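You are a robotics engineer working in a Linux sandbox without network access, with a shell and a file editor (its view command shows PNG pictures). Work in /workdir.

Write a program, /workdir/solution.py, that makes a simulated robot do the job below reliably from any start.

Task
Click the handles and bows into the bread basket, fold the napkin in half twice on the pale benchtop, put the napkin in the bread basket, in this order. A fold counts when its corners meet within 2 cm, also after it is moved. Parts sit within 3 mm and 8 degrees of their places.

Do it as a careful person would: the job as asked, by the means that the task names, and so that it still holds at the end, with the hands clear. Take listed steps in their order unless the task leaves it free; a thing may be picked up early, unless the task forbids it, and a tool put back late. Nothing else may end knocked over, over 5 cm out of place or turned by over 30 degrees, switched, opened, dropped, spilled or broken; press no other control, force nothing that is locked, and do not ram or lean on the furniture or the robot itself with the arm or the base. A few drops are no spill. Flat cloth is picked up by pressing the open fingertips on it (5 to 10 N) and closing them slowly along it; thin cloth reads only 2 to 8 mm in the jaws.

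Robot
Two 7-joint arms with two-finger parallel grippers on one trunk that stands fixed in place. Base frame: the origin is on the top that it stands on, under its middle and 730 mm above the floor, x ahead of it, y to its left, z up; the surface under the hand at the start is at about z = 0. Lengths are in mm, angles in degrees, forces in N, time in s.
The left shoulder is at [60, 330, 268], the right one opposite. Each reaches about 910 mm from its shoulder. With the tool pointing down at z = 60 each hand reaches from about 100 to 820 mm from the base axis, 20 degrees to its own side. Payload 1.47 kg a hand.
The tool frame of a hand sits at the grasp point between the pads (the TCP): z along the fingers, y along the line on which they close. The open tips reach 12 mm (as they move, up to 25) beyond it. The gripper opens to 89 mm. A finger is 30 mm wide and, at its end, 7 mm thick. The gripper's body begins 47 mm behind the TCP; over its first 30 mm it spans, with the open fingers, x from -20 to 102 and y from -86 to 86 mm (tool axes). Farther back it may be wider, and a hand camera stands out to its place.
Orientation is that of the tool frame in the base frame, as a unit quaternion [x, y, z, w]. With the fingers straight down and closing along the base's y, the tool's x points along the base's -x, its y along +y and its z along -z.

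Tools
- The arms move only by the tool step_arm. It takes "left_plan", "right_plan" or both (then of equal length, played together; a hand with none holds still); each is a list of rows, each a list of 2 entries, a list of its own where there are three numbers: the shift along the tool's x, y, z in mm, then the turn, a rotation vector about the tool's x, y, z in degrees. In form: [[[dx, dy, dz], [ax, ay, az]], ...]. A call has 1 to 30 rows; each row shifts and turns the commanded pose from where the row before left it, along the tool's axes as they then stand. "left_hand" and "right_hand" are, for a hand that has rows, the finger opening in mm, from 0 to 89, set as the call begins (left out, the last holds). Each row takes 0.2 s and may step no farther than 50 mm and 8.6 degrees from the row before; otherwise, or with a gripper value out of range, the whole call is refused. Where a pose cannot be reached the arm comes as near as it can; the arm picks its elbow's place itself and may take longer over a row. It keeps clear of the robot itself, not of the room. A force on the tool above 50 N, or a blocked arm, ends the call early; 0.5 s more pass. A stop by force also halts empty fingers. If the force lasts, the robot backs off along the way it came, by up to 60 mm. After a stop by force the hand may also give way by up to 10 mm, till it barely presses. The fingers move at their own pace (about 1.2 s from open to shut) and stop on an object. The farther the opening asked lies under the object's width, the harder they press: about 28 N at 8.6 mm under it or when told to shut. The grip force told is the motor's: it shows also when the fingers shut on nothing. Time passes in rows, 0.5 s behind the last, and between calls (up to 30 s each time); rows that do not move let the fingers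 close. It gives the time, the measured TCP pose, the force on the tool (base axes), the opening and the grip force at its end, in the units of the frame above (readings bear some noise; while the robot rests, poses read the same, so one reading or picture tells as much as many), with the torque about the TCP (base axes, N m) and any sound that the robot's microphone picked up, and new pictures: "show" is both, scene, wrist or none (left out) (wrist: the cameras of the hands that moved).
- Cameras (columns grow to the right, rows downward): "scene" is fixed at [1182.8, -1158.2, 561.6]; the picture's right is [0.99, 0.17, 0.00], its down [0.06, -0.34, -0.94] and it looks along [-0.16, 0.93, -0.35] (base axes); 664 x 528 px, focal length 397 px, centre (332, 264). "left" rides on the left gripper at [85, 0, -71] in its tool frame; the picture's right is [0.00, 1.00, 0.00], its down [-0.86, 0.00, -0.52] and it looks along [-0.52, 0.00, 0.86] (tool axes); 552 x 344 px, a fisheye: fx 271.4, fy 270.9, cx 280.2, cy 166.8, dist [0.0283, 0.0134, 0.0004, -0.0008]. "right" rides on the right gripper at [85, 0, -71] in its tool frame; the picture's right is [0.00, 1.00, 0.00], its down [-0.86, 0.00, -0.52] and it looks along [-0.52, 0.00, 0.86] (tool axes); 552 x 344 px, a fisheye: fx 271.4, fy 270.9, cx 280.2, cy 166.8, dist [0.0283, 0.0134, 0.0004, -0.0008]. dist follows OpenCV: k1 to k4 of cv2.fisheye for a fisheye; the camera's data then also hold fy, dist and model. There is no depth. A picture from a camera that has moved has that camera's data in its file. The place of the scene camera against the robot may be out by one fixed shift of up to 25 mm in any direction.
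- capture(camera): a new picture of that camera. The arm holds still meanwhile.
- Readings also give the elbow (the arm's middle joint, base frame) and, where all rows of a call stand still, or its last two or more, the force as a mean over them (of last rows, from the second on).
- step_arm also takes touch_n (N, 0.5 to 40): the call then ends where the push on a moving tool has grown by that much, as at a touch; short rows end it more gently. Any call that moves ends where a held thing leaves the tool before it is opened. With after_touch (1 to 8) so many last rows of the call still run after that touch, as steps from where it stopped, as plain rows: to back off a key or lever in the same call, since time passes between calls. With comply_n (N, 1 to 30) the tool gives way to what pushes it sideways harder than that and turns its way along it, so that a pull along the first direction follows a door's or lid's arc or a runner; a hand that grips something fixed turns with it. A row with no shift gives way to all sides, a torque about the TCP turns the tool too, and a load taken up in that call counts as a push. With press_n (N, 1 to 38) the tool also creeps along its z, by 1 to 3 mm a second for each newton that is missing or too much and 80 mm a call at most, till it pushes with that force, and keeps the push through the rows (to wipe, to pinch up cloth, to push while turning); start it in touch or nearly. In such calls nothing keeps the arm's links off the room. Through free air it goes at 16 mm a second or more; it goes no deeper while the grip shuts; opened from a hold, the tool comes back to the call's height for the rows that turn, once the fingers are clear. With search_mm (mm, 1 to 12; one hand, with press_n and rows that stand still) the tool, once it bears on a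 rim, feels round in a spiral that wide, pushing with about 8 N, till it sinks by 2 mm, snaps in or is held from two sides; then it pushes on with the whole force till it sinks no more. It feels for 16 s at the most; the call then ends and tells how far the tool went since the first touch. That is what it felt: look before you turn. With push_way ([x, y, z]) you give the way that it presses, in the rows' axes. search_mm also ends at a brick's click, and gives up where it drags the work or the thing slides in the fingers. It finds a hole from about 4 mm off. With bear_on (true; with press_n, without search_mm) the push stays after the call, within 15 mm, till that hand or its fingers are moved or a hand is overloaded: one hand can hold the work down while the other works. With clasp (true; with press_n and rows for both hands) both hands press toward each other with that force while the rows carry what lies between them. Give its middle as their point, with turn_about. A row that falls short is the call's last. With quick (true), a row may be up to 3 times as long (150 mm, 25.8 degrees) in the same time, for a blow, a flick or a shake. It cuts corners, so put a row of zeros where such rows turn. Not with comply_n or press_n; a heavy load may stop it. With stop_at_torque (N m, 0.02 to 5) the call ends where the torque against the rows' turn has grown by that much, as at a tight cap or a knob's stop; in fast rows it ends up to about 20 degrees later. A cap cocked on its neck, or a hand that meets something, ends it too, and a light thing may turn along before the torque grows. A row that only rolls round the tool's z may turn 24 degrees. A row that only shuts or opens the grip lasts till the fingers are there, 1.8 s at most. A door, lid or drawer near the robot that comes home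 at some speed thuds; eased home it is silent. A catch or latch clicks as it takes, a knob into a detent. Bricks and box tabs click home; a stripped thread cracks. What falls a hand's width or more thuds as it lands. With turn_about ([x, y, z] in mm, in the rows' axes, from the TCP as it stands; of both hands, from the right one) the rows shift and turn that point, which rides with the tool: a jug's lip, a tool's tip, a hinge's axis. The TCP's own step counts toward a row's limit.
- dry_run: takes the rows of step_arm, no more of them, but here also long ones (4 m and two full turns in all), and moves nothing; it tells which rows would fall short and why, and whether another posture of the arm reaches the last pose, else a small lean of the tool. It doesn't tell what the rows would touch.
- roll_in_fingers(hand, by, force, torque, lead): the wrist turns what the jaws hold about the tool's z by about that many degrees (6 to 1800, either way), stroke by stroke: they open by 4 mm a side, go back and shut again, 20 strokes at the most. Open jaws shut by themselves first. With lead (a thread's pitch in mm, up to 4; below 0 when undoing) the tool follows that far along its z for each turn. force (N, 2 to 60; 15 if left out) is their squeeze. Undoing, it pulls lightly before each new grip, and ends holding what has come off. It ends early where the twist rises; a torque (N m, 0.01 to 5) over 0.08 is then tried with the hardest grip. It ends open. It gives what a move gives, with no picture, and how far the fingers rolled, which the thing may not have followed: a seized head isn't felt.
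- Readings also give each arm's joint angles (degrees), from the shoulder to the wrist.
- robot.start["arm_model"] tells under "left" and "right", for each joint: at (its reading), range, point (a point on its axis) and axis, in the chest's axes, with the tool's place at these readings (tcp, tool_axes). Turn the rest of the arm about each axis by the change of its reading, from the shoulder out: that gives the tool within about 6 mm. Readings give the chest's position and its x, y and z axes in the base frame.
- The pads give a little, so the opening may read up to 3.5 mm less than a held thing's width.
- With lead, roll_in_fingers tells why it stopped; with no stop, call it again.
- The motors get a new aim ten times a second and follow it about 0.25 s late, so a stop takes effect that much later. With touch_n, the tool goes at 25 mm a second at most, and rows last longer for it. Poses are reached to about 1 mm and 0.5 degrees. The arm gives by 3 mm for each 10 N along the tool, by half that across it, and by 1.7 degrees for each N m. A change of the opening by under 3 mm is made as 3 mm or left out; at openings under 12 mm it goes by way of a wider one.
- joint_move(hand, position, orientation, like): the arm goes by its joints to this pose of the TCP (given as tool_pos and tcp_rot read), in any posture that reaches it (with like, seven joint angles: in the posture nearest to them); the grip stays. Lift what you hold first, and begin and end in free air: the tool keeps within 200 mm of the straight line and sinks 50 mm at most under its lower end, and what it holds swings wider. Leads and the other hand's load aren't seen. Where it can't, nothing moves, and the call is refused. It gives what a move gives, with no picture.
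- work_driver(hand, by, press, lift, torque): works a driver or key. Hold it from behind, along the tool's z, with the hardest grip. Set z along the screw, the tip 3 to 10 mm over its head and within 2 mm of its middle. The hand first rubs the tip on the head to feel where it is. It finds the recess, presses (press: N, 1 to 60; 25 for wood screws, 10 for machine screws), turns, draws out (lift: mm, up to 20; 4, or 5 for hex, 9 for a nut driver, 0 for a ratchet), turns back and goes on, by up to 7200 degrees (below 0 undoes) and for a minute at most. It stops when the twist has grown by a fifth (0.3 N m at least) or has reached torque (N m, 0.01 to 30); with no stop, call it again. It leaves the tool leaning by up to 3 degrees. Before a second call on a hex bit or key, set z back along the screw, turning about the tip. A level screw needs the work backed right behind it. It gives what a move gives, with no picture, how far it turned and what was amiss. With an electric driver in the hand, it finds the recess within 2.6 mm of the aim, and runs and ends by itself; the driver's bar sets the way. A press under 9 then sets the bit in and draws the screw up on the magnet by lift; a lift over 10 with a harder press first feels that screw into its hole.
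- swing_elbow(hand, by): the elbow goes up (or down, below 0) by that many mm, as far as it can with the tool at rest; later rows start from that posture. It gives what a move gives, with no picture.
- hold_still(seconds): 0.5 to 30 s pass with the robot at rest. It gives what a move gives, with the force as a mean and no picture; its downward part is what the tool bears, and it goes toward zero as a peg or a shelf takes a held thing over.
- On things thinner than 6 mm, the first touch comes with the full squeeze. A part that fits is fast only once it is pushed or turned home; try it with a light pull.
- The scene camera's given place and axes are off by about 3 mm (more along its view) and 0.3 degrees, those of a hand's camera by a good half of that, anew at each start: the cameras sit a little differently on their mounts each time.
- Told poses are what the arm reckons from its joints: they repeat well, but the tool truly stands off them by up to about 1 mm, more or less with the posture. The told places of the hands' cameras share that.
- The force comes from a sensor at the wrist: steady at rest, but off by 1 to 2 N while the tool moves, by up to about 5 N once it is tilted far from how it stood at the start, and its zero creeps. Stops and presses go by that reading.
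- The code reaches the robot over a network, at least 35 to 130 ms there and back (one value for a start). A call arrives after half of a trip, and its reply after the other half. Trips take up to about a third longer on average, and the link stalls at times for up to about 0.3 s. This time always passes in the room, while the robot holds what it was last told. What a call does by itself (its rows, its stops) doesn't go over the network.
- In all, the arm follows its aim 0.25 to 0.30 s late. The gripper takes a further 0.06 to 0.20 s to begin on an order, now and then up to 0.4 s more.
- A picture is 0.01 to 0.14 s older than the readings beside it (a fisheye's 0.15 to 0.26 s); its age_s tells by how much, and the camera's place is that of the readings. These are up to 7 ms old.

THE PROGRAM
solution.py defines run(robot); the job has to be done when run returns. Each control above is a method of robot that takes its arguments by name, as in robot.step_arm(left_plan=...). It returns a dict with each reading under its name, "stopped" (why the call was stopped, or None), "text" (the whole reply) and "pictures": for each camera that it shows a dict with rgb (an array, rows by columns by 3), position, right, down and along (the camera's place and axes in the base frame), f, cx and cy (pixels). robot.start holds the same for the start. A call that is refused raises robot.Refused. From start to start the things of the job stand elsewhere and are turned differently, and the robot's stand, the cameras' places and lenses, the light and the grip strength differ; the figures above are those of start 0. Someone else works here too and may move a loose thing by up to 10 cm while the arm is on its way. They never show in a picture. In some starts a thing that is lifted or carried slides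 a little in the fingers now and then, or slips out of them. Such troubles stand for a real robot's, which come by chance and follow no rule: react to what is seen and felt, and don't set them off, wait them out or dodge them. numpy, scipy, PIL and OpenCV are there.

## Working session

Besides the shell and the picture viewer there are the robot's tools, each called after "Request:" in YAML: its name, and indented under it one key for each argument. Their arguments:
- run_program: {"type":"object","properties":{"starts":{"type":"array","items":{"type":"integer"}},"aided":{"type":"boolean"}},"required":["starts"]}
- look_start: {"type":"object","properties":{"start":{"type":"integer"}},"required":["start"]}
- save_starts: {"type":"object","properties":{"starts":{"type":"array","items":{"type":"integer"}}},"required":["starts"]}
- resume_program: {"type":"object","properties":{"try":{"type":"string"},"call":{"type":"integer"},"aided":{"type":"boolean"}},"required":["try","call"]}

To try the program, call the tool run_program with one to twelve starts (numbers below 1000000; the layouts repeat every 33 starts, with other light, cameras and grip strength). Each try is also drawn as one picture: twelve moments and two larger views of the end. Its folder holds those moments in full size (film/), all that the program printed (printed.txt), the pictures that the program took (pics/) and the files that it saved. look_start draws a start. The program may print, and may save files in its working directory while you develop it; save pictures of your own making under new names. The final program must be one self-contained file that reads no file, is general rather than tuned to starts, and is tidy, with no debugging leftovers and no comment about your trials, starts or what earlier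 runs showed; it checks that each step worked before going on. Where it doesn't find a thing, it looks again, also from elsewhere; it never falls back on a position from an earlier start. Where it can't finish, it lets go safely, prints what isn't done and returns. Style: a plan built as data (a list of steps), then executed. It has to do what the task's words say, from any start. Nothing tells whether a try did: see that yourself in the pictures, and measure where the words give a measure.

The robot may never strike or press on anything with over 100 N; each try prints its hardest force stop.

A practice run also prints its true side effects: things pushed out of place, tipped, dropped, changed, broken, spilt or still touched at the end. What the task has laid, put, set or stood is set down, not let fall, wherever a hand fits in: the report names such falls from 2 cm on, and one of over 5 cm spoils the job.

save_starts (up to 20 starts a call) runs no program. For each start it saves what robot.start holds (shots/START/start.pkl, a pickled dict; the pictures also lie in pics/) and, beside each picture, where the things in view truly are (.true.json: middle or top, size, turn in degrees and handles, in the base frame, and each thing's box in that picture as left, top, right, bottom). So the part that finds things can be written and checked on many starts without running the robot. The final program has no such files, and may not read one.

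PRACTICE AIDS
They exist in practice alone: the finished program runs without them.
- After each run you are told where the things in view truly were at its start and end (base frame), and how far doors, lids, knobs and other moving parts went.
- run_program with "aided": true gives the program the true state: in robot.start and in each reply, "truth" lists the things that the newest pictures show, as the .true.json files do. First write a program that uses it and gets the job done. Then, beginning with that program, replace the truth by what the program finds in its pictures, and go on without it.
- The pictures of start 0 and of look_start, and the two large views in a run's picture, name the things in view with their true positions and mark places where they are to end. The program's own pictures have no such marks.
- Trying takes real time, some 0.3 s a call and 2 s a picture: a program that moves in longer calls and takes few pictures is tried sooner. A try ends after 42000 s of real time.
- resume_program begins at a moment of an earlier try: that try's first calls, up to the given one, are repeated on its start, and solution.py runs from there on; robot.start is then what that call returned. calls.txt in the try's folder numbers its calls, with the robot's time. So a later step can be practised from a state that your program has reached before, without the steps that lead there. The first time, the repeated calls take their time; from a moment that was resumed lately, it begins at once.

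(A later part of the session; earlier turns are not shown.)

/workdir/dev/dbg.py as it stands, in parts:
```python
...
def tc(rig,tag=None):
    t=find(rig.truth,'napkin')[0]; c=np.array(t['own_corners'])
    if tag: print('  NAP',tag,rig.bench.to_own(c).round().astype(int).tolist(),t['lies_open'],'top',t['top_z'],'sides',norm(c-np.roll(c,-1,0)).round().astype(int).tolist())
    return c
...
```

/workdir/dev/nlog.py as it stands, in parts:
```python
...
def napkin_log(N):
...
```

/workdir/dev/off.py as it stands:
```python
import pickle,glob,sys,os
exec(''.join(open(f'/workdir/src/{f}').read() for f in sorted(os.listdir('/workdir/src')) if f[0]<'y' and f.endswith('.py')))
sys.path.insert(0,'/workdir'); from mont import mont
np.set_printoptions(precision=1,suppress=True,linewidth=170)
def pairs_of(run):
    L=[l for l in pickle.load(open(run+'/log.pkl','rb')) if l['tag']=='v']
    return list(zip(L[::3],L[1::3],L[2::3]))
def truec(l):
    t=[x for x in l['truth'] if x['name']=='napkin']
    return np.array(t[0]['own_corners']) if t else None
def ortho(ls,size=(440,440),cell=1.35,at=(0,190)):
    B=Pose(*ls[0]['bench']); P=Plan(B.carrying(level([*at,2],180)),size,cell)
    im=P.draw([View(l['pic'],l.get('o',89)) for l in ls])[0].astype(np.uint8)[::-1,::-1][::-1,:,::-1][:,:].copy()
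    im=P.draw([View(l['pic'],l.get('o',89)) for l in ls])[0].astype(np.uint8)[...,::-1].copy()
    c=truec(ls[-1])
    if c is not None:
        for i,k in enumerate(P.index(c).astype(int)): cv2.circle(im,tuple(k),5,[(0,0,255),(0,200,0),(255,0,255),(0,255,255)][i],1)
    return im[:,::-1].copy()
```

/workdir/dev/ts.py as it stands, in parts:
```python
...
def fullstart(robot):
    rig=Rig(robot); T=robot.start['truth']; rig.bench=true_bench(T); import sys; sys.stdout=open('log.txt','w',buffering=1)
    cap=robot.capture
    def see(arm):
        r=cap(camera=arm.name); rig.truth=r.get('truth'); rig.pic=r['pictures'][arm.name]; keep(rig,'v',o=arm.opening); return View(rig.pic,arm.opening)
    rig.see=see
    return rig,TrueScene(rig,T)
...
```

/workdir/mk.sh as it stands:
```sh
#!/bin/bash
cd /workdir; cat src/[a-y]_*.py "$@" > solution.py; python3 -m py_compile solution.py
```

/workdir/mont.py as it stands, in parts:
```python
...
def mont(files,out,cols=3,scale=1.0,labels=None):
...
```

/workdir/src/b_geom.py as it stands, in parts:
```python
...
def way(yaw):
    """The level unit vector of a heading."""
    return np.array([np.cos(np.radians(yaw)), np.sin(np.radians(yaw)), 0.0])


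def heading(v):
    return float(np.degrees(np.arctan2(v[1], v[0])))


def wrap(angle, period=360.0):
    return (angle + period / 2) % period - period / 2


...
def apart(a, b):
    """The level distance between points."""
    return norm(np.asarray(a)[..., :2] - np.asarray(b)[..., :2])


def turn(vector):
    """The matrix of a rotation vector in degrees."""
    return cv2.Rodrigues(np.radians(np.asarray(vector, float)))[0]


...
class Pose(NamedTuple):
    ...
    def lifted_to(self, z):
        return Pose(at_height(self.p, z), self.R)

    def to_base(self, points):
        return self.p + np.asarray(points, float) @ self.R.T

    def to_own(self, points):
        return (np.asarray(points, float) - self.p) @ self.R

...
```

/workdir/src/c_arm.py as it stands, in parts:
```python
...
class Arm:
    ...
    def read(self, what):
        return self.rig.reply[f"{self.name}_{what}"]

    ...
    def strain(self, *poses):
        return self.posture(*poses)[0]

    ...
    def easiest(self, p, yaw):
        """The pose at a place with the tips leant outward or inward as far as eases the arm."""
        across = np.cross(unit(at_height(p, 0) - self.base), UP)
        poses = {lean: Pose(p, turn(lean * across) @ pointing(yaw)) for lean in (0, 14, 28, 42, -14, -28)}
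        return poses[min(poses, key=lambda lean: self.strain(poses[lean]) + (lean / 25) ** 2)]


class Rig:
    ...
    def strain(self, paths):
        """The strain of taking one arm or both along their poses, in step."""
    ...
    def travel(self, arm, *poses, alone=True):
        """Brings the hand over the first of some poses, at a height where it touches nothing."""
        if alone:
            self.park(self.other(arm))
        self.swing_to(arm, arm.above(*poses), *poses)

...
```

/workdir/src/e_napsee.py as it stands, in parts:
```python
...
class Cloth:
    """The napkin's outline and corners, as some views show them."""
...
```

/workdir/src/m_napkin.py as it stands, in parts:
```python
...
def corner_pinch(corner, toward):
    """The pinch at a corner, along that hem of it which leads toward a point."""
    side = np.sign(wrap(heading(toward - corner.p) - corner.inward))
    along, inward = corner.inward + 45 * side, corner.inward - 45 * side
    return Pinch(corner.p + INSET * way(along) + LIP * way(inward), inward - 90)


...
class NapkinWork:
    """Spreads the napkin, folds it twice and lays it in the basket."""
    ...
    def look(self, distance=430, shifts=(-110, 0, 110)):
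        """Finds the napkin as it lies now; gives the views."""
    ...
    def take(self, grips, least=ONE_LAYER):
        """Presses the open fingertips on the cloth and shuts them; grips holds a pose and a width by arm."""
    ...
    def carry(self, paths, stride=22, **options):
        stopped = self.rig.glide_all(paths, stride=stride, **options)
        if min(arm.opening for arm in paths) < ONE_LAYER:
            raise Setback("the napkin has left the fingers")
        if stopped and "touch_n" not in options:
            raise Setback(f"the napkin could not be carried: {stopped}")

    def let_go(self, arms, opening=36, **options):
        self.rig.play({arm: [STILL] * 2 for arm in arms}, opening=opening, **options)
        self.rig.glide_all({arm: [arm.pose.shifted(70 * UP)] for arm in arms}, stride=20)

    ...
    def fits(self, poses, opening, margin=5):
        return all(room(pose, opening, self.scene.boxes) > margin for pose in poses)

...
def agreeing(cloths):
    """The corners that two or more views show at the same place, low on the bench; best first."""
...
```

Request:
run_program:
  starts: [2,4,13,14,17,20]
  aided: true

```text
start 2: the program ran to its end; ended at 273 s after 140 calls; force stops 0; side effects: none; picture: runs/035_start2/film.png
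truly, at the start (base frame, mm): rope handle middle [731.0, -373.0, 44.0], turned 126.0 degrees; rope handle middle [701.0, -332.0, 44.0], turned 126.0 degrees; twine bow middle [543.0, -222.0, 19.0], turned 71.0 degrees; twine bow middle [664.0, -223.0, 25.0], turned 126.0 degrees; twine bow middle [607.0, -160.0, 11.0], turned -169.0 degrees; napkin middle [341.0, -247.0, 12.0], its own corners [[486.0, -210.0, 1.0], [415.0, -236.0, 1.0], [180.0, -270.0, 1.0], [381.0, -323.0, 1.0]], 30% lying open; pale benchtop top [276.0, -247.0, 0.0], turned 135.0 degrees; bread basket top [187.0, 103.0, 5.0], turned 135.0 degrees; bread basket middle [187.0, 103.0, 23.0], turned 135.0 degrees; handle board middle [666.0, -284.0, 11.0], turned 126.0 degrees
truly, at the end (base frame, mm): rope handle middle [731.0, -373.0, 44.0], turned 126.0 degrees; rope handle middle [701.0, -332.0, 44.0], turned 126.0 degrees; twine bow middle [543.0, -222.0, 19.0], turned 71.0 degrees; twine bow middle [664.0, -223.0, 25.0], turned 126.0 degrees; twine bow middle [607.0, -160.0, 11.0], turned -169.0 degrees; napkin middle [384.0, -60.0, 11.0], its own corners [[484.0, -49.0, 1.0], [459.0, -28.0, 11.0], [443.0, -164.0, 8.0], [247.0, -50.0, 24.0]], 28% lying open; pale benchtop top [276.0, -247.0, 0.0], turned 135.0 degrees; bread basket top [187.0, 103.0, 5.0], turned 135.0 degrees; handle board middle [666.0, -284.0, 11.0], turned 126.0 degrees; bread basket middle [187.0, 103.0, 23.0], turned 135.0 degrees

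start 4: the program ran to its end; ended at 994 s after 494 calls; force stops 0; side effects: none; picture: runs/035_start4/film.png
truly, at the start (base frame, mm): rope handle middle [410.0, -567.0, 44.0], turned 91.0 degrees; rope handle middle [409.0, -517.0, 44.0], turned 91.0 degrees; twine bow middle [339.0, -362.0, 17.0], turned -45.0 degrees; twine bow middle [473.0, -417.0, 19.0], turned -103.0 degrees; twine bow middle [445.0, -322.0, 19.0], turned -47.0 degrees; napkin middle [241.0, -151.0, 15.0], its own corners [[370.0, -219.0, 1.0], [311.0, -204.0, 1.0], [131.0, -47.0, 1.0], [212.0, -187.0, 7.0]], 24% lying open; pale benchtop top [170.0, -120.0, 0.0], turned 90.0 degrees; bread basket top [355.0, 190.0, 5.0], turned 90.0 degrees; handle board middle [408.0, -457.0, 11.0], turned 91.0 degrees; bread basket middle [355.0, 190.0, 23.0], turned 90.0 degrees
truly, at the end (base frame, mm): rope handle middle [410.0, -567.0, 44.0], turned 91.0 degrees; rope handle middle [409.0, -517.0, 44.0], turned 91.0 degrees; twine bow middle [339.0, -362.0, 17.0], turned -45.0 degrees; twine bow middle [473.0, -417.0, 19.0], turned -103.0 degrees; twine bow middle [445.0, -322.0, 19.0], turned -47.0 degrees; napkin middle [343.0, 172.0, 13.0], its own corners [[417.0, 94.0, 15.0], [421.0, 103.0, 12.0], [390.0, 135.0, 9.0], [408.0, 119.0, 9.0]], 23% lying open; bread basket top [355.0, 190.0, 5.0], turned 90.0 degrees; bread basket middle [355.0, 190.0, 23.0], turned 90.0 degrees

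start 13: the program ran to its end; ended at 356 s after 174 calls; force stops 0; side effects: none; picture: runs/035_start13/film.png
truly, at the start (base frame, mm): rope handle middle [762.0, -318.0, 44.0], turned 160.0 degrees; rope handle middle [714.0, -302.0, 44.0], turned 160.0 degrees; twine bow middle [643.0, -343.0, 18.0], turned 46.0 degrees; twine bow middle [622.0, -232.0, 25.0], turned 160.0 degrees; twine bow middle [538.0, -259.0, 20.0], turned -121.0 degrees; napkin middle [331.0, -230.0, 14.0], its own corners [[470.0, -168.0, 1.0], [417.0, -215.0, 1.0], [173.0, -256.0, 1.0], [355.0, -283.0, 1.0]], 26% lying open; pale benchtop top [276.0, -247.0, 0.0], turned 135.0 degrees; bread basket top [187.0, 103.0, 5.0], turned 135.0 degrees; bread basket middle [187.0, 103.0, 23.0], turned 135.0 degrees
truly, at the end (base frame, mm): rope handle middle [762.0, -318.0, 44.0], turned 160.0 degrees; rope handle middle [714.0, -302.0, 44.0], turned 160.0 degrees; twine bow middle [643.0, -343.0, 18.0], turned 46.0 degrees; twine bow middle [622.0, -232.0, 25.0], turned 160.0 degrees; twine bow middle [538.0, -259.0, 20.0], turned -121.0 degrees; napkin middle [482.0, -124.0, 6.0], its own corners [[619.0, -85.0, 3.0], [354.0, 7.0, 1.0], [369.0, -291.0, 11.0], [645.0, -183.0, 1.0]], 64% lying open; pale benchtop top [276.0, -247.0, 0.0], turned 135.0 degrees; bread basket top [187.0, 103.0, 5.0], turned 135.0 degrees; handle board middle [658.0, -282.0, 11.0], turned 160.0 degrees

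start 14: the program ran to its end; ended at 537 s after 263 calls; force stops 0; side effects: bb cloth is still touched; picture: runs/035_start14/film.png
truly, at the start (base frame, mm): rope handle middle [344.0, -665.0, 44.0], turned 103.0 degrees; rope handle middle [332.0, -616.0, 44.0], turned 103.0 degrees; twine bow middle [238.0, -565.0, 14.0], turned -91.0 degrees; twine bow middle [249.0, -427.0, 10.0], turned -38.0 degrees; twine bow middle [326.0, -433.0, 19.0], turned 169.0 degrees; napkin middle [72.0, -180.0, 13.0], its own corners [[213.0, -233.0, 9.0], [148.0, -230.0, 1.0], [-28.0, -67.0, 1.0], [51.0, -247.0, 1.0]], 30% lying open; pale benchtop top [70.0, -220.0, 0.0], turned 90.0 degrees; bread basket top [255.0, 90.0, 5.0], turned 90.0 degrees; bread basket middle [255.0, 90.0, 23.0], turned 90.0 degrees; lantern foot middle [-215.0, -665.0, 83.0], turned 90.0 degrees; handle board middle [319.0, -558.0, 11.0], turned 103.0 degrees
truly, at the end (base frame, mm): rope handle middle [344.0, -665.0, 44.0], turned 103.0 degrees; rope handle middle [332.0, -616.0, 44.0], turned 103.0 degrees; twine bow middle [249.0, -427.0, 10.0], turned -38.0 degrees; twine bow middle [326.0, -433.0, 19.0], turned 169.0 degrees; napkin middle [256.0, -234.0, 3.0], its own corners [[390.0, -399.0, 8.0], [414.0, -153.0, 1.0], [171.0, -97.0, 23.0], [150.0, -372.0, 2.0]], 79% lying open; pale benchtop top [70.0, -220.0, 0.0], turned 90.0 degrees; bread basket top [255.0, 90.0, 5.0], turned 90.0 degrees; bread basket middle [255.0, 90.0, 23.0], turned 90.0 degrees; handle board middle [319.0, -558.0, 11.0], turned 103.0 degrees; wound flower pot middle [-215.0, -515.0, 38.0], turned 90.0 degrees

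start 17: the program ran to its end; ended at 795 s after 385 calls; force stops 1, the hardest at 54 N; side effects: none; picture: runs/035_start17/film.png
truly, at the start (base frame, mm): rope handle middle [399.0, -200.0, 44.0], turned 99.0 degrees; rope handle middle [392.0, -151.0, 44.0], turned 99.0 degrees; twine bow middle [305.0, 10.0, 19.0], turned 176.0 degrees; twine bow middle [409.0, -37.0, 25.0], turned 99.0 degrees; twine bow middle [418.0, 35.0, 19.0], turned 180.0 degrees; napkin middle [253.0, 190.0, 14.0], its own corners [[396.0, 155.0, 1.0], [322.0, 159.0, 1.0], [102.0, 259.0, 1.0], [259.0, 126.0, 1.0]], 31% lying open; pale benchtop top [120.0, 230.0, 0.0], turned 90.0 degrees; bread basket top [305.0, 540.0, 5.0], turned 90.0 degrees; bread basket middle [305.0, 540.0, 23.0], turned 90.0 degrees; handle board middle [382.0, -92.0, 11.0], turned 99.0 degrees
truly, at the end (base frame, mm): rope handle middle [399.0, -200.0, 44.0], turned 99.0 degrees; rope handle middle [392.0, -151.0, 44.0], turned 99.0 degrees; twine bow middle [305.0, 10.0, 19.0], turned 176.0 degrees; twine bow middle [409.0, -37.0, 25.0], turned 99.0 degrees; twine bow middle [418.0, 35.0, 19.0], turned 180.0 degrees; napkin middle [310.0, 229.0, 15.0], its own corners [[306.0, 231.0, 11.0], [315.0, 243.0, 9.0], [404.0, 171.0, 1.0], [362.0, 146.0, 20.0]], 22% lying open; pale benchtop top [120.0, 230.0, 0.0], turned 90.0 degrees; bread basket top [305.0, 540.0, 5.0], turned 90.0 degrees; bread basket middle [305.0, 540.0, 23.0], turned 90.0 degrees; handle board middle [382.0, -92.0, 11.0], turned 99.0 degrees

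start 20: the program ran to its end; ended at 708 s after 361 calls; force stops 2, the hardest at 70 N; side effects: none; picture: runs/035_start20/film.png
truly, at the start (base frame, mm): rope handle middle [370.0, -499.0, 44.0], turned 86.0 degrees; rope handle middle [374.0, -449.0, 44.0], turned 86.0 degrees; twine bow middle [415.0, -258.0, 16.0], turned -160.0 degrees; twine bow middle [417.0, -341.0, 25.0], turned 86.0 degrees; twine bow middle [346.0, -246.0, 10.0], turned -64.0 degrees; napkin middle [241.0, -78.0, 14.0], its own corners [[370.0, -173.0, 1.0], [303.0, -131.0, 1.0], [110.0, 34.0, 1.0], [184.0, -138.0, 1.0]], 29% lying open; pale benchtop top [120.0, -70.0, 0.0], turned 90.0 degrees; bread basket top [305.0, 240.0, 5.0], turned 90.0 degrees; bread basket middle [305.0, 240.0, 23.0], turned 90.0 degrees; handle board middle [378.0, -389.0, 11.0], turned 86.0 degrees
truly, at the end (base frame, mm): rope handle middle [370.0, -498.0, 44.0], turned 86.0 degrees; rope handle middle [374.0, -449.0, 44.0], turned 86.0 degrees; twine bow middle [417.0, -342.0, 25.0], turned 86.0 degrees; twine bow middle [364.0, -251.0, 11.0], turned -33.0 degrees; napkin middle [325.0, -58.0, 4.0], its own corners [[466.0, 102.0, 18.0], [471.0, -193.0, 9.0], [181.0, -223.0, 1.0], [195.0, 87.0, 1.0]], 92% lying open; pale benchtop top [120.0, -70.0, 0.0], turned 90.0 degrees; bread basket top [305.0, 240.0, 5.0], turned 90.0 degrees; bread basket middle [305.0, 240.0, 23.0], turned 90.0 degrees; handle board middle [378.0, -389.0, 11.0], turned 86.0 degrees; wound flower pot middle [-165.0, -365.0, 38.0], turned 90.0 degrees
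```

```bash
cd /workdir; for s in 2 4 13; do echo "== $s"; cut -c1-190 runs/035_start$s/log.txt; done
```

```text
== 2
  NAP t20 [[-122, 225, 1], [-91, 294, 1], [52, 484, 1], [-128, 379, 1]] d [76, 312, 154, 237, 93, 208] area 0.31 rect [125. 296.]
   seen [('c2:4', 0.985), ('c3:3', 0.983), ('c0:2', 0.961)]
   pair c2:31 c3:28 inf
   pair c3:29 c0:30 8.2
   pair c2:31 c1:60 inf
   approach failed
   span None
   take [('l', 'c0:30', [-99.0, 244.0])] [0.7]
setback (spread the napkin): the fingers did not get hold of the napkin
  NAP t71 [[-123, 208, 2], [-100, 284, 1], [52, 486, 1], [-144, 396, 1]] d [80, 328, 190, 252, 120, 215] area 0.34 rect [140. 311.]
   seen [('c2:6', 0.986), ('c3:2', 0.982), ('c0:2', 0.956)]
   pair c2:29 c3:28 4.7
   pair c2:31 c0:62 inf
   pair c3:28 c0:29 6.5
   approach failed
   take [('l', 'c0:29', [-100.0, 226.0]), ('r', 'c3:28', [-117.0, 404.0])] [2.2, 2.2]
   span 280
  NAP t149 [[153, 289, 32], [132, 210, 1], [-95, 54, 2], [-151, 301, 3]] d [88, 343, 306, 276, 298, 254] area 0.70 rect [307. 262.]
   seen [('c3:22', 0.925), ('c2:6', 0.923), ('c0:56', 0.934)]
   pair c3:23 c2:29 4.1
   pair c3:23 c2:35 5.4
   pair c2:29 c3:27 3.2
   take [('l', 'c2:29', [-76.0, 75.0]), ('r', 'c3:23', [-131.0, 310.0])] [2.2, 2.2]
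   span 292
  NAP t219 [[-85, 73, 1], [125, 54, 1], [156, 313, 10], [-115, 352, 23]] d [211, 340, 281, 261, 383, 274] area 0.83 rect [286. 285.]
   seen [('c2:18', 0.949), ('c1:2', 0.928)]
   pair c2:31 c1:41 3.1
   pair c1:31 c2:36 3.9
   take [('l', 'c2:31', [127.0, 321.0]), ('r', 'c1:41', [92.0, 78.0])] [3.3, 1.5]
   !! step_arm 267.5 stopped in row 14 (right hand): the held thing left the tool; the commanded pose is now the measured one
setback (spread the napkin): the napkin has left the fingers
LEFT ['spread the napkin', 'fold the napkin in half', 'fold it in half again', 'lay it in the basket'] 272.8
== 4
  NAP t13 [[-99, 200, 1], [-84, 259, 1], [73, 439, 1], [-67, 358, 7]] d [61, 294, 161, 239, 101, 162] area 0.25 rect [ 97. 284.]
   seen [('c2:5', 0.981), ('c0:3', 0.951), ('c2:70', 0.911), ('c2:113', 0.95)]
   pair c2:34 c0:31 5.9
   pair c2:87 c0:30 4.8
   take [('l', 'c2:34', [39.0, 439.0]), ('r', 'c0:31', [-80.0, 224.0])] [2.0, 2.4]
   span 294
  NAP t73 [[-186, 310, 2], [-127, 261, 13], [166, 307, 2], [-45, 158, 1]] d [77, 352, 207, 297, 132, 258] area 0.41 rect [325. 185.]
   seen [('c3:4', 0.977), ('c0:2', 0.974), ('c1:4', 0.921), ('c0:70', 0.915)]
   pair c3:26 c0:28 inf
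   pair c0:28 c2:107 inf
   span None
   take [('l', 'c3:26', [-35.0, 182.0])] [2.0]
  NAP t112 [[-102, 25, 2], [1, 26, 11], [154, 280, 2], [134, 18, 1]] d [103, 361, 236, 297, 134, 263] area 0.41 rect [320. 192.]
   seen [('c3:3', 0.982), ('c0:2', 0.977), ('c1:3', 0.962), ('c0:65', 0.915)]
   pair c3:29 c0:28 3.8
   pair c0:28 c3:92 2.9
   take [('l', 'c3:29', [122.0, 45.0]), ('r', 'c0:28', [-97.0, 53.0])] [2.0, 2.4]
   span 268
  NAP t179 [[-116, 301, 14], [-32, 139, 2], [122, 68, 1], [139, 306, 2]] d [183, 333, 255, 170, 239, 239] area 0.69 rect [270. 269.]
   seen [('c1:82', 0.979), ('c2:2', 0.978), ('c0:23', 0.916)]
   pair c2:30 c3:24 4.2
   pair c1:52 c0:40 4.5
   take [('l', 'c3:24', [118.0, 316.0]), ('r', 'c2:30', [98.0, 86.0])] [2.0, 2.0]
   span 234
  NAP t242 [[8, 139, 1], [-129, 75, 2], [-122, 298, 2], [119, 311, 6]] d [151, 205, 205, 223, 342, 241] area 0.62 rect [258. 261.]
   seen [('c1:5', 0.98), ('c2:33', 0.956), ('c0:86', 0.914)]
   pair c1:25 c2:20 2.6
   pair c2:27 c1:31 3.6
   take [('l', 'c2:20', [-106.0, 310.0]), ('r', 'c1:25', [-109.0, 89.0])] [2.4, 2.4]
   span 238
setback (spread the napkin): the napkin would not open out
  NAP t312 [[-132, 48, 3], [-117, 352, 1], [116, 326, 37], [106, 70, 26]] d [304, 374, 240, 237, 360, 256] area 0.87 rect [276. 307.]
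   seen [('c0:3', 0.976), ('c3:33', 0.945), ('c1:2', 0.941)]
   pair c0:27 c1:36 3.7
   pair c0:27 c1:28 2.6
   pair c3:11 c2:10 inf
   take [('l', 'c1:28', [-103.0, 328.0]), ('r', 'c0:27', [-110.0, 63.0])] [2.4, 2.0]
   span 280
  NAP t402 [[-152, 357, 1], [154, 335, 1], [131, 29, 1], [-175, 52, 1]] d [307, 433, 306, 307, 434, 307] area 1.03 rect [313. 312.]
   seen [('c2:2', 0.974), ('c3:4', 0.962), ('c0:4', 0.939)]
done: spread the napkin
   pair c2:30 c3:26 3.2
   take [('l', 'c2:30', [113.0, 52.0]), ('r', 'c3:26', [-164.0, 76.0])] [2.0, 2.0]
   span 280
   lower (array([140.,  30.]), 'c1:5', 0.96) [[-164, 55, 1], [142, 34, 13], [156, 139, 62], [-154, 150, 62]]
   lower (array([-163.,   54.]), 'c0:1', 0.97) [[-164, 55, 1], [142, 34, 13], [156, 139, 62], [-154, 150, 62]]
  NAP t481 [[-164, 50, 1], [141, 24, 10], [143, 33, 1], [-161, 93, 2]] d [306, 307, 43, 13, 310, 310] area 0.53 rect [320. 157.]
done: fold the napkin in half
   take [('l', 'c3:156', [-6.0, 114.0])] [9.5]
  NAP t516 [[-97, 158, 1], [107, 105, 9], [27, 52, 1], [-46, 63, 1]] d [211, 163, 108, 96, 159, 74] area 0.30 rect [217. 162.]
setback (fold it in half again): the napkin measures [217. 162.] and is not folded square
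  NAP t522 [[-97, 158, 1], [107, 105, 9], [27, 52, 1], [-46, 63, 1]] d [211, 163, 108, 96, 159, 74] area 0.30 rect [215. 161.]
   seen [('c1:4', 0.974), ('c3:73', 0.911)]
   pair c1:29 c3:56 3.9
   pair c1:29 c3:15 7.4
   take [('l', 'c1:29', [81.0, 117.0]), ('r', 'c3:56', [-101.0, 75.0])] [2.4, 2.0]
   span 293
  NAP t589 [[-1, 82, 1], [184, 300, 1], [-49, 234, 3], [-82, 269, 14]] d [286, 159, 204, 242, 268, 49] area 0.57 rect [289. 262.]
   seen [('c0:5', 0.968)]
   pair c0:26 c1:35 5.2
   take [('l', 'c1:35', [150.0, 310.0]), ('r', 'c0:26', [-13.0, 105.0])] [2.4, 1.5]
   span 275
  NAP t653 [[-145, 308, 3], [155, 315, 8], [180, 104, 1], [-123, 70, 1]] d [300, 384, 239, 213, 371, 305] area 0.85 rect [307. 270.]
   seen [('c2:3', 0.974), ('c3:5', 0.973), ('c0:35', 0.969), ('c1:24', 0.906)]
done: spread the napkin
   pair c2:28 c3:25 inf
   span None
   take [('r', 'c3:25', [-113.0, 93.0])] [2.0]
setback (fold the napkin in half): the hands do not reach both corners
  NAP t695 [[-61, 93, 3], [114, 311, 14], [181, 103, 4], [122, 38, 1]] d [280, 242, 191, 219, 273, 88] area 0.57 rect [252. 277.]
   seen [('c0:32', 0.963)]
   pair c0:30 c3:22 4.3
   pair c0:18 c1:134 2.6
   take [('l', 'c3:22', [127.0, 60.0]), ('r', 'c0:30', [-67.0, 122.0])] [2.4, 2.0]
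   span 221
  NAP t763 [[-81, 306, 7], [-93, 138, 1], [151, 78, 2], [128, 294, 4]] d [169, 325, 209, 251, 271, 217] area 0.70 rect [266. 259.]
   seen [('c2:5', 0.972), ('c0:45', 0.903), ('c1:38', 0.922), ('c1:81', 0.909)]
   pair c2:31 c3:5 7.3
   pair c0:18 c1:23 2.7
   pair c0:18 c1:73 2.9
   take [('l', 'c0:18', [-85.0, 324.0]), ('r', 'c1:23', [-85.0, 116.0])] [2.7, 2.4]
   span 242
  NAP t833 [[99, 313, 21], [-101, 310, 1], [-160, 95, 2], [135, 79, 1]] d [201, 339, 238, 223, 330, 295] area 0.76 rect [295. 259.]
   seen [('c2:3', 0.969), ('c1:47', 0.966), ('c3:4', 0.953)]
done: spread the napkin
   pair c3:26 c2:27 3.7
   take [('l', 'c3:26', [122.0, 102.0]), ('r', 'c2:27', [-145.0, 118.0])] [2.0, 2.0]
   span 283
   lower (array([135.,  33.]), 'c0:0', 0.98) [[135, 33, 6], [-154, 58, 1], [-156, 148, 63], [158, 138, 63]]
   lower (array([-154.,   57.]), 'c1:1', 0.92) [[135, 33, 6], [-154, 58, 1], [-156, 148, 63], [158, 138, 62]]
  NAP t911 [[138, 21, 4], [-153, 46, 1], [-159, 92, 2], [145, 36, 1]] d [292, 305, 17, 46, 298, 309] area 0.53 rect [320. 162.]
done: fold the napkin in half
   take [('l', 'c2:155', [-6.0, 114.0])] [2.4]
  NAP t947 [[22, 41, 10], [23, 54, 6], [-17, 66, 2], [13, 66, 4]] d [14, 47, 27, 42, 16, 30] area 0.26 rect [162. 160.]
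done: fold it in half again
   take [('r', 'c2:109', [-109.0, 123.0])] [4.1]
  NAP t994 [[214, 153, 15], [223, 149, 12], [255, 180, 9], [239, 162, 9]] d [10, 49, 27, 45, 21, 24] area 0.26 rect [160. 161.]
done: lay it in the basket
LEFT [] 993.6
== 13
  NAP t12 [[-81, 207, 1], [-77, 278, 1], [66, 479, 1], [-81, 370, 1]] d [71, 310, 163, 247, 92, 184] area 0.28 rect [109. 301.]
   seen [('c2:3', 0.987), ('c0:3', 0.958), ('c3:6', 0.959)]
   pair c2:33 c3:24 inf
   pair c2:33 c0:32 inf
   pair c0:26 c3:24 9.3
   approach failed
   span None
   take [('l', 'c0:26', [-62.0, 225.0])] [1.9]
  NAP t53 [[132, 28, 1], [43, 75, 1], [-16, 312, 1], [-35, 126, 1]] d [100, 320, 193, 244, 93, 188] area 0.29 rect [115. 318.]
   seen [('c2:3', 0.984), ('c3:4', 0.975), ('c0:52', 0.957)]
   pair c2:32 c3:25 5.2
   pair c3:25 c0:34 1.8
   pair c2:32 c1:42 3.4
   approach failed
   take [('l', 'c0:34', [129.0, 62.0]), ('r', 'c3:25', [-30.0, 150.0])] [2.4, 2.4]
   span 282
  NAP t138 [[151, 289, 9], [178, 141, 5], [-120, 58, 3], [-160, 305, 1]] d [150, 355, 311, 309, 376, 250] area 0.78 rect [310. 263.]
   seen [('c2:2', 0.971), ('c1:4', 0.971)]
done: spread the napkin
   pair c1:26 c2:28 inf
   span None
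   take [('r', 'c2:28', [-109.0, 84.0])] [1.9]
setback (fold the napkin in half): the hands do not reach both corners
  NAP t178 [[124, 279, 6], [185, 131, 4], [136, 42, 7], [-97, 99, 5]] d [160, 237, 284, 101, 283, 240] area 0.57 rect [248. 294.]
   seen [('c2:4', 0.954), ('c3:27', 0.971), ('c1:6', 0.953)]
   pair c2:26 c3:26 2.7
   take [('l', 'c2:26', [126.0, 67.0]), ('r', 'c3:26', [-95.0, 125.0])] [2.7, 6.8]
   span 257
  NAP t242 [[-91, 59, 1], [141, 53, 1], [156, 322, 7], [-119, 358, 7]] d [231, 360, 300, 269, 400, 277] area 0.87 rect [292. 296.]
   seen [('c1:4', 0.97), ('c0:40', 0.955), ('c2:24', 0.905), ('c3:20', 0.907)]
   pair c1:29 c2:38 5.9
   pair c0:17 c3:33 5.1
   take [('l', 'c1:29', [115.0, 65.0]), ('r', 'c2:38', [121.0, 309.0])] [1.9, 1.6]
   span 257
  NAP t322 [[122, 41, 1], [143, 346, 1], [-127, 362, 5], [-190, 77, 1]] d [306, 406, 314, 271, 428, 292] area 1.01 rect [315. 307.]
   seen [('c1:0', 0.956), ('c3:6', 0.951), ('c0:6', 0.957), ('c2:15', 0.901)]
done: spread the napkin
   pair c0:25 c3:25 inf
   span None
   take [('r', 'c0:25', [108.0, 61.0])] [2.4]
setback (fold the napkin in half): the hands do not reach both corners
LEFT ['fold the napkin in half', 'fold it in half again', 'lay it in the basket'] 355.7
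```

```bash
cd /workdir && ls -l --time-style=full-iso runs/035_start*/log.txt | awk '{print $7,$9}'; for s in 14 17 20; do echo "== $s"; cut -c1-170 runs/035_start$s/log.txt | grep -v "pair\|seen"; done
```

```text
14:48:30.208005590 runs/035_start13/log.txt
15:04:11.434814879 runs/035_start14/log.txt
15:31:43.388100368 runs/035_start17/log.txt
14:45:03.636390604 runs/035_start2/log.txt
15:22:04.208079200 runs/035_start20/log.txt
15:45:41.516131001 runs/035_start4/log.txt
== 14
  NAP t11 [[-13, 257, 9], [-10, 322, 1], [153, 498, 1], [-27, 419, 1]] d [66, 293, 163, 240, 98, 197] area 0.32 rect [134. 298.]
   span None
   take [('l', 'c1:62', [47.0, 296.0])] [1.7]
  NAP t53 [[72, 31, 9], [53, 64, 5], [140, 273, 1], [-21, 157, 1]] d [38, 251, 157, 226, 119, 198] area 0.31 rect [147. 289.]
   approach failed
   approach failed
   approach failed
   span None
   take [('l', 'c0:28', [99.0, 38.0])] [2.8]
  NAP t98 [[102, 53, 10], [68, 83, 11], [140, 273, 1], [-17, 152, 1]] d [45, 223, 155, 203, 110, 198] area 0.31 rect [154. 280.]
   approach failed
   approach failed
   approach failed
   span None
   take [('r', 'c0:28', [129.0, 57.0])] [3.6]
  NAP t159 [[-151, 74, 3], [-137, 122, 3], [94, 165, 1], [-117, 251, 1]] d [50, 261, 180, 235, 131, 228] area 0.36 rect [286. 177.]
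   span None
   take [('r', 'c0:35', [-125.0, 50.0])] [3.1]
  NAP t205 [[87, 37, 3], [59, 83, 6], [131, 250, 1], [-97, 198, 1]] d [54, 218, 245, 182, 194, 234] area 0.41 rect [278. 193.]
   span None
   take [('r', 'c0:26', [109.0, 51.0])] [3.6]
setback (spread the napkin): the napkin would not open out
  NAP t256 [[-148, 80, 6], [-20, 77, 1], [133, 255, 1], [-117, 214, 1]] d [128, 331, 138, 235, 168, 253] area 0.52 rect [196. 315.]
   take [('l', 'c2:88', [49.0, 283.0]), ('r', 'c0:29', [-137.0, 53.0])] [2.5, 2.0]
   span 294
  NAP t321 [[-129, 341, 25], [-31, 91, 1], [182, 259, 50], [43, 175, 1]] d [270, 323, 240, 276, 112, 170] area 0.62 rect [302. 268.]
   span None
   take [('l', 'c1:28', [-34.0, 119.0])] [2.0]
  NAP t357 [[-136, 94, 8], [125, 39, 1], [184, 210, 34], [72, 162, 1]] d [267, 341, 219, 184, 134, 126] area 0.66 rect [287. 268.]
   span None
   take [('r', 'c1:21', [111.0, 55.0])] [2.0]
  NAP t405 [[-203, 148, 6], [-106, 32, 1], [145, 96, 2], [1, 112, 1]] d [151, 352, 207, 259, 134, 145] area 0.54 rect [322. 192.]
   take [('l', 'c2:31', [125.0, 119.0]), ('r', 'c1:27', [-116.0, 57.0])] [2.0, 3.1]
   span 282
  NAP t480 [[-198, 123, 1], [-155, 311, 2], [152, 307, 9], [90, 57, 1]] d [193, 395, 295, 307, 353, 258] area 0.82 rect [312. 284.]
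   take [('l', 'c2:25', [130.0, 320.0]), ('r', 'c3:29', [68.0, 76.0])] [2.5, 2.0]
   span 282
setback (spread the napkin): the napkin would not open out
LEFT ['spread the napkin', 'fold the napkin in half', 'fold it in half again', 'lay it in the basket'] 536.9
== 17
  NAP t12 [[-75, 124, 1], [-71, 198, 1], [29, 418, 1], [-104, 261, 1]] d [74, 312, 140, 242, 71, 206] area 0.32 rect [125. 297.]
   approach failed
   span None
   take [('l', 'c0:33', [-53.0, 148.0])] [9.6]
  NAP t59 [[141, 24, 7], [67, 63, 1], [-50, 290, 1], [-19, 84, 1]] d [84, 328, 171, 255, 89, 208] area 0.33 rect [319. 125.]
   take [('l', 'c3:32', [-5.0, 113.0]), ('r', 'c2:29', [-54.0, 262.0])] [3.3, 2.1]
   span 148
  NAP t136 [[86, 185, 2], [-17, 64, 5], [-112, 320, 6], [116, 310, 4]] d [159, 240, 129, 273, 280, 228] area 0.57 rect [231. 266.]
   take [('l', 'c1:29', [-1.0, 88.0]), ('r', 'c2:96', [-63.0, 238.0])] [2.1, 2.4]
   span 151
  NAP t201 [[104, 67, 1], [98, 329, 14], [-159, 311, 1], [-89, 154, 1]] d [262, 359, 212, 258, 256, 172] area 0.62 rect [253. 281.]
   span None
   take [('l', 'c0:31', [81.0, 88.0])] [2.1]
  NAP t252 [[-139, 46, 1], [93, 149, 14], [-127, 326, 11], [-124, 155, 1]] d [254, 280, 110, 282, 217, 171] area 0.51 rect [274. 255.]
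   take [('l', 'c1:13', [88.0, 161.0]), ('r', 'c2:64', [-67.0, 304.0])] [2.4, 2.4]
   span 223
setback (spread the napkin): the napkin would not open out
  NAP t318 [[142, 85, 1], [108, 350, 21], [-186, 298, 17], [-123, 125, 18]] d [268, 391, 269, 299, 322, 184] area 0.71 rect [292. 269.]
   span None
   take [('l', 'c0:31', [118.0, 104.0])] [2.4]
  NAP t367 [[-131, 30, 1], [97, 161, 20], [-140, 347, 20], [-177, 150, 17]] d [264, 318, 130, 301, 274, 200] area 0.53 rect [282. 258.]
   take [('l', 'c1:10', [87.0, 161.0]), ('r', 'c2:71', [-79.0, 310.0])] [2.4, 2.7]
   span 226
  NAP t431 [[156, 89, 1], [102, 373, 1], [-173, 285, 19], [-128, 116, 19]] d [289, 383, 286, 289, 345, 175] area 0.75 rect [284. 279.]
done: spread the napkin
   take [('l', 'c0:31', [138.0, 114.0]), ('r', 'c3:29', [-111.0, 140.0])] [2.1, 2.1]
   span 280
   lower (array([155.,  54.]), 'c1:6', 0.96) [[154, 151, 62], [153, 60, 1], [-150, 31, 1], [-147, 123, 66]]
   lower (array([-150.,   31.]), 'c2:0', 0.97) [[154, 151, 62], [153, 60, 1], [-150, 31, 1], [-147, 123, 66]]
  NAP t510 [[152, 99, 1], [149, 61, 3], [-152, 25, 1], [-135, 25, 5]] d [38, 313, 296, 303, 286, 17] area 0.50 rect [321. 148.]
setback (fold the napkin in half): the napkin measures [321. 148.] and is not folded square
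  NAP t517 [[152, 99, 1], [149, 61, 3], [-152, 25, 1], [-135, 25, 5]] d [38, 313, 296, 303, 286, 17] area 0.50 rect [320. 149.]
   take [('l', 'c0:84', [132.0, 181.0]), ('r', 'c3:27', [-136.0, 52.0])] [2.4, 2.7]
   span 294
  NAP t578 [[122, 208, 1], [108, 192, 6], [-173, 303, 1], [-150, 287, 2]] d [22, 310, 283, 302, 275, 28] area 0.39 rect [315. 155.]
   take [('l', 'c0:18', [108.0, 220.0]), ('r', 'c3:53', [-112.0, 324.0])] [8.7, 2.4]
   span 250
  NAP t636 [[123, 279, 9], [-9, 93, 3], [-196, 287, 1], [-157, 253, 1]] d [228, 319, 281, 269, 218, 52] area 0.47 rect [264. 247.]
   take [('l', 'c1:32', [-1.0, 124.0]), ('r', 'c2:37', [-160.0, 295.0])] [2.1, 3.3]
   span 275
  NAP t703 [[-29, 293, 1], [134, 292, 3], [-162, 283, 4], [-123, 288, 15]] d [163, 133, 95, 296, 257, 41] area 0.34 rect [296. 128.]
   span None
   take [('l', 'c0:60', [-29.0, 233.0])] [3.9]
  NAP t748 [[74, 69, 14], [113, 230, 8], [8, -10, 2], [7, 31, 22]] d [166, 104, 77, 262, 226, 46] area 0.35 rect [147. 275.]
   take [('l', 'c0:63', [137.0, 64.0]), ('r', 'c3:20', [-10.0, 41.0])] [3.6, 2.1]
   span 143
   !! step_arm 787.2 stopped in row 8 (left hand): the force on the tool passed its limit at 54 N (the readings are from after the stop) (hand on the other arm); the comm
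setback (spread the napkin): the napkin could not be carried: stopped in row 8 (left hand): the force on the tool passed its limit at 54 N (the readings are from after th
LEFT ['spread the napkin', 'fold the napkin in half', 'fold it in half again', 'lay it in the basket'] 795.2
== 20
  NAP t12 [[-103, 150, 1], [-61, 217, 1], [104, 410, 1], [-68, 336, 1]] d [79, 332, 189, 254, 119, 187] area 0.30 rect [117. 311.]
   take [('l', 'c3:28', [-41.0, 343.0]), ('r', 'c0:29', [-78.0, 166.0])] [1.9, 1.9]
   span 274
  NAP t84 [[-154, 331, 1], [-149, 54, 1], [157, 45, 1], [150, 341, 1]] d [277, 423, 304, 306, 414, 296] area 0.94 rect [316. 287.]
done: spread the napkin
   take [('l', 'c2:36', [136.0, 74.0]), ('r', 'c1:30', [-137.0, 82.0])] [1.9, 1.9]
   span 281
   lower (array([147.,  45.]), 'c3:1', 0.98) [[-157, 53, 1], [-153, 152, 61], [159, 142, 64], [146, 44, 1]]
   lower (array([-158.,   52.]), 'c0:1', 0.97) [[-157, 53, 1], [-153, 152, 61], [159, 142, 64], [146, 44, 1]]
   !! step_arm 137.5 stopped in row 1 (right hand): the force on the tool passed its limit at 50 N (the readings are from after the stop); the commanded pose is now the m
setback (fold the napkin in half): the napkin is not in view
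   !! joint_move 163.8 stopped (left hand): the force on the tool passed its limit at 70 N (the readings are from after the stop) (hand on the other arm); the commanded p
  NAP t192 [[-150, 207, 1], [55, 144, 1], [-178, 277, 3], [-316, 282, 1]] d [214, 75, 182, 268, 396, 138] area 0.48 rect [385. 159.]
   span None
   take [('l', 'c1:29', [26.0, 146.0])] [1.9]
  NAP t225 [[-128, 184, 1], [-97, 51, 26], [-109, 242, 3], [-247, 308, 1]] d [139, 61, 172, 193, 299, 153] area 0.46 rect [186. 310.]
   span None
   take [('l', 'c1:5', [-95.0, 46.0])] [1.9]
  NAP t257 [[-44, 144, 1], [120, 57, 32], [-44, 208, 2], [-193, 243, 1]] d [188, 64, 179, 225, 365, 153] area 0.50 rect [367. 171.]
   take [('l', 'c1:10', [121.0, 67.0]), ('r', 'c3:27', [-174.0, 224.0])] [2.8, 1.9]
   span 294
  NAP t322 [[58, 174, 1], [159, 311, 21], [-41, 341, 2], [-177, 313, 1]] d [171, 194, 273, 203, 337, 139] area 0.39 rect [339. 166.]
   span None
   take [('l', 'c0:29', [56.0, 203.0])] [2.5]
  NAP t360 [[125, 22, 2], [177, 118, 21], [2, 174, 1], [-127, 131, 1]] d [111, 196, 275, 185, 305, 136] area 0.35 rect [305. 144.]
   approach failed
   approach failed
   span None
   take [('l', 'c0:29', [120.0, 51.0])] [2.5]
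setback (spread the napkin): the napkin would not open out
  NAP t412 [[-155, 29, 1], [-27, 53, 19], [-92, 179, 3], [-177, 140, 22]] d [131, 163, 115, 143, 173, 95] area 0.25 rect [161. 201.]
   take [('l', 'c2:21', [-80.0, 162.0]), ('r', 'c0:27', [-159.0, 56.0])] [2.8, 2.5]
   span 295
  NAP t480 [[-196, 348, 11], [-14, 160, 1], [156, 317, 1], [11, 204, 1]] d [262, 354, 252, 231, 51, 184] area 0.47 rect [360. 202.]
   span None
   take [('l', 'c1:9', [-14.0, 169.0])] [1.9]
  NAP t513 [[-130, 83, 7], [130, 41, 1], [161, 258, 1], [58, 137, 1]] d [263, 340, 196, 219, 120, 159] area 0.53 rect [289. 239.]
   take [('l', 'c1:8', [135.0, 48.0]), ('r', 'c0:30', [-112.0, 107.0])] [1.9, 1.9]
   span 258
  NAP t579 [[-129, 324, 7], [166, 274, 9], [117, 58, 11], [-129, 59, 1]] d [299, 362, 265, 221, 365, 246] area 0.86 rect [307. 286.]
   take [('l', 'c0:17', [-112.0, 326.0]), ('r', 'c3:25', [-110.0, 75.0])] [1.9, 1.9]
   span 253
  NAP t654 [[119, 346, 3], [132, 56, 18], [-148, 54, 3], [-130, 362, 1]] d [291, 396, 250, 280, 403, 309] area 0.95 rect [289. 313.]
   take [('l', 'c3:29', [-106.0, 346.0]), ('r', 'c2:25', [-129.0, 70.0])] [1.9, 1.9]
   span 278
setback (spread the napkin): the napkin would not open out
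LEFT ['spread the napkin', 'fold the napkin in half', 'fold it in half again', 'lay it in the basket'] 708.1
```

```bash
cd /workdir && cat > /tmp/a.py <<'EOF'
exec(open('/workdir/dev/off.py').read())
ims=[];labs=[]
for r in sys.argv[1:]:
    r,*k=r.split(':'); L=[l for l in pickle.load(open('/workdir/runs/'+r+'/log.pkl','rb')) if l['tag']=='v']
    G=[[L[0]]]
    for l in L[1:]:
        if l['t']-G[-1][-1]['t']<3: G[-1].append(l)
        else: G.append([l])
    G=[p for p,n in zip(G,G[1:]+[None]) if n is None or n[0]['t']-p[-1]['t']>10]
    for i,p in enumerate(G):
        if not k or str(i) in k[0].split(','): ims.append(ortho(p)); labs.append(f'{r[4:]} t{p[-1]["t"]:.0f}')
mont(ims,'/tmp/m.png',4,1,labs)
EOF
python3 /tmp/a.py 035_start2:1,2,3 035_start13:1,2,4 035_start4:2,3,4,5 035_start17:2,3
```

```text
(no output)
```

View /tmp/m.png

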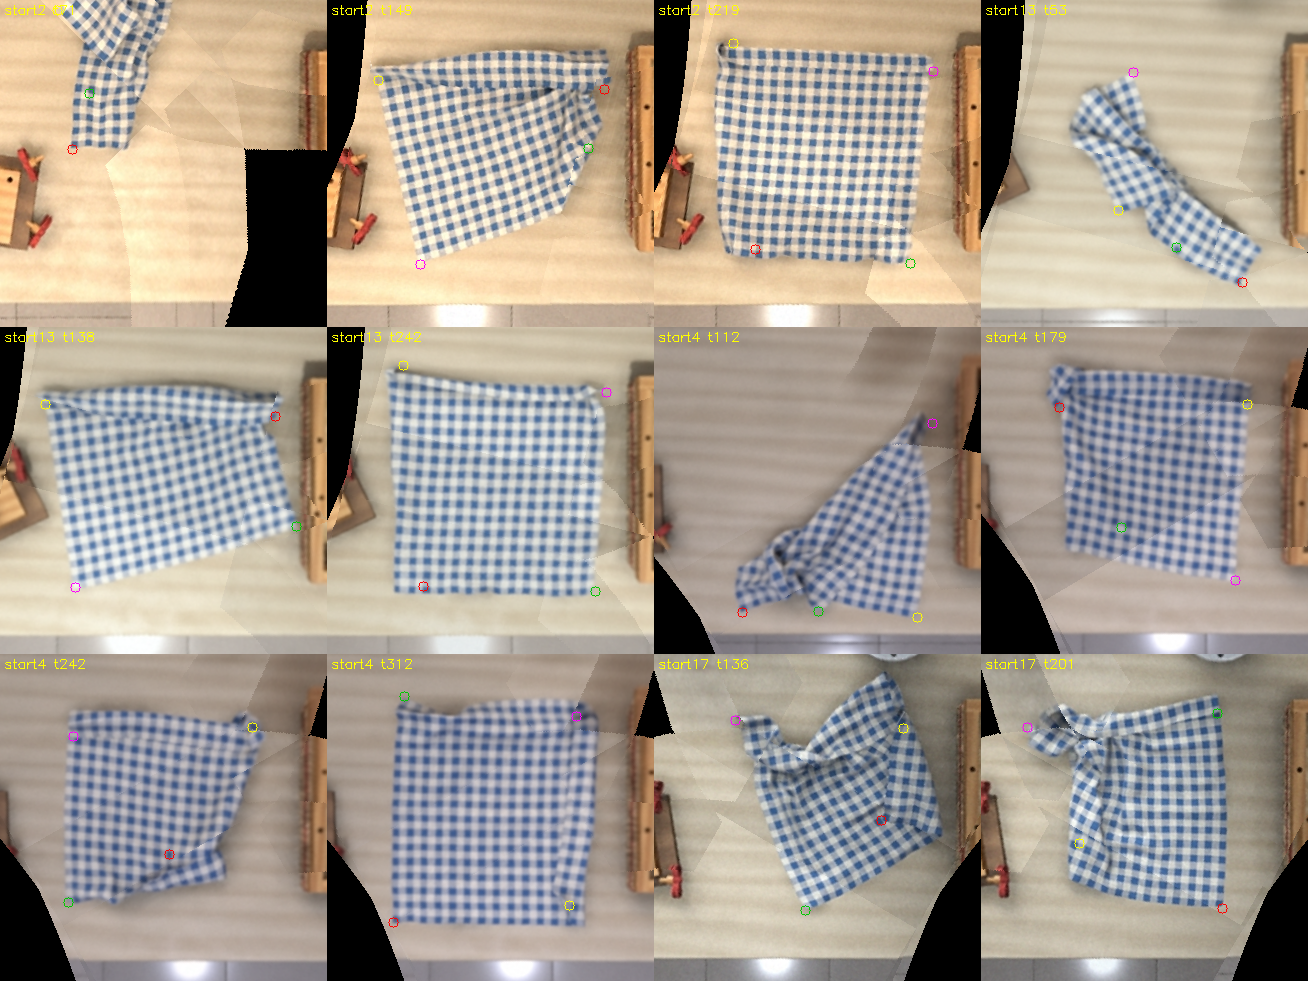

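```bash
cd /workdir
cat > dev/g3.py <<'EOF'
@guarded
def run(robot):
    rig,scene=fullstart(robot); N=NapkinWork(scene); napkin_log(N); area=scene.area
    for k in range(3):
        views=N.look(); corners=agreeing([Cloth([v],N.cloth.plan.frame) for v in views])
        c=tc(rig)
        good=[x for x in corners if apart(c,x.p).min()<12]
        if k==0: good.sort(key=lambda x:apart(c[3],x.p))
        else: good.sort(key=lambda x:area.to_own(x.p)[1])
        corner=good[0]; options=[]
        for arm,s in ((N.right,1),(N.left,-1)):
            pinch=corner_pinch(corner,corner.p+50*way(corner.inward+45*s))
            for flip in (0,180):
                pose=pinch.pose(flip)
                trail=scene.yaw-90+45*s
                R=turn([0,0,wrap(trail-(pinch.ridge+90))])@pose.R
                yaw=heading(-R[:,0])
                stops=[(60*s,110,440),(130*s,-25,440),(130*s,-25,280),(50*s,70,235),(-70*s,200,130),(-120*s,255,36)]
                onward=[pose.lifted_to(150)]+[arm.easiest(area.to_base(p),yaw) if p[2]>100 else Pose(area.to_base(p),R) for p in stops]
                st=arm.strain(pose.lifted_to(150),pose,*onward) if N.fits([pose,onward[-1]],36) else np.inf
                options.append((st,arm,pose,onward))
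        print('   strains',[round(float(o[0]),1) for o in options])
        st,arm,pose,onward=min(options,key=lambda o:o[0])
        rig.travel(arm,pose,*onward); N.take({arm:(pose,32)})
        N.carry({arm:onward[:2]},stride=28); robot.capture(camera='scene')
        N.carry({arm:onward[2:]},stride=24)
        N.let_go([arm]); scene.napkin_at=area.to_base([0,140,0])
    views=N.look(); agreeing([Cloth([v],N.cloth.plan.frame) for v in views])
EOF
./mk.sh dev/dbg.py dev/ts.py dev/nlog.py dev/g3.py
```

```text
(no output)
```

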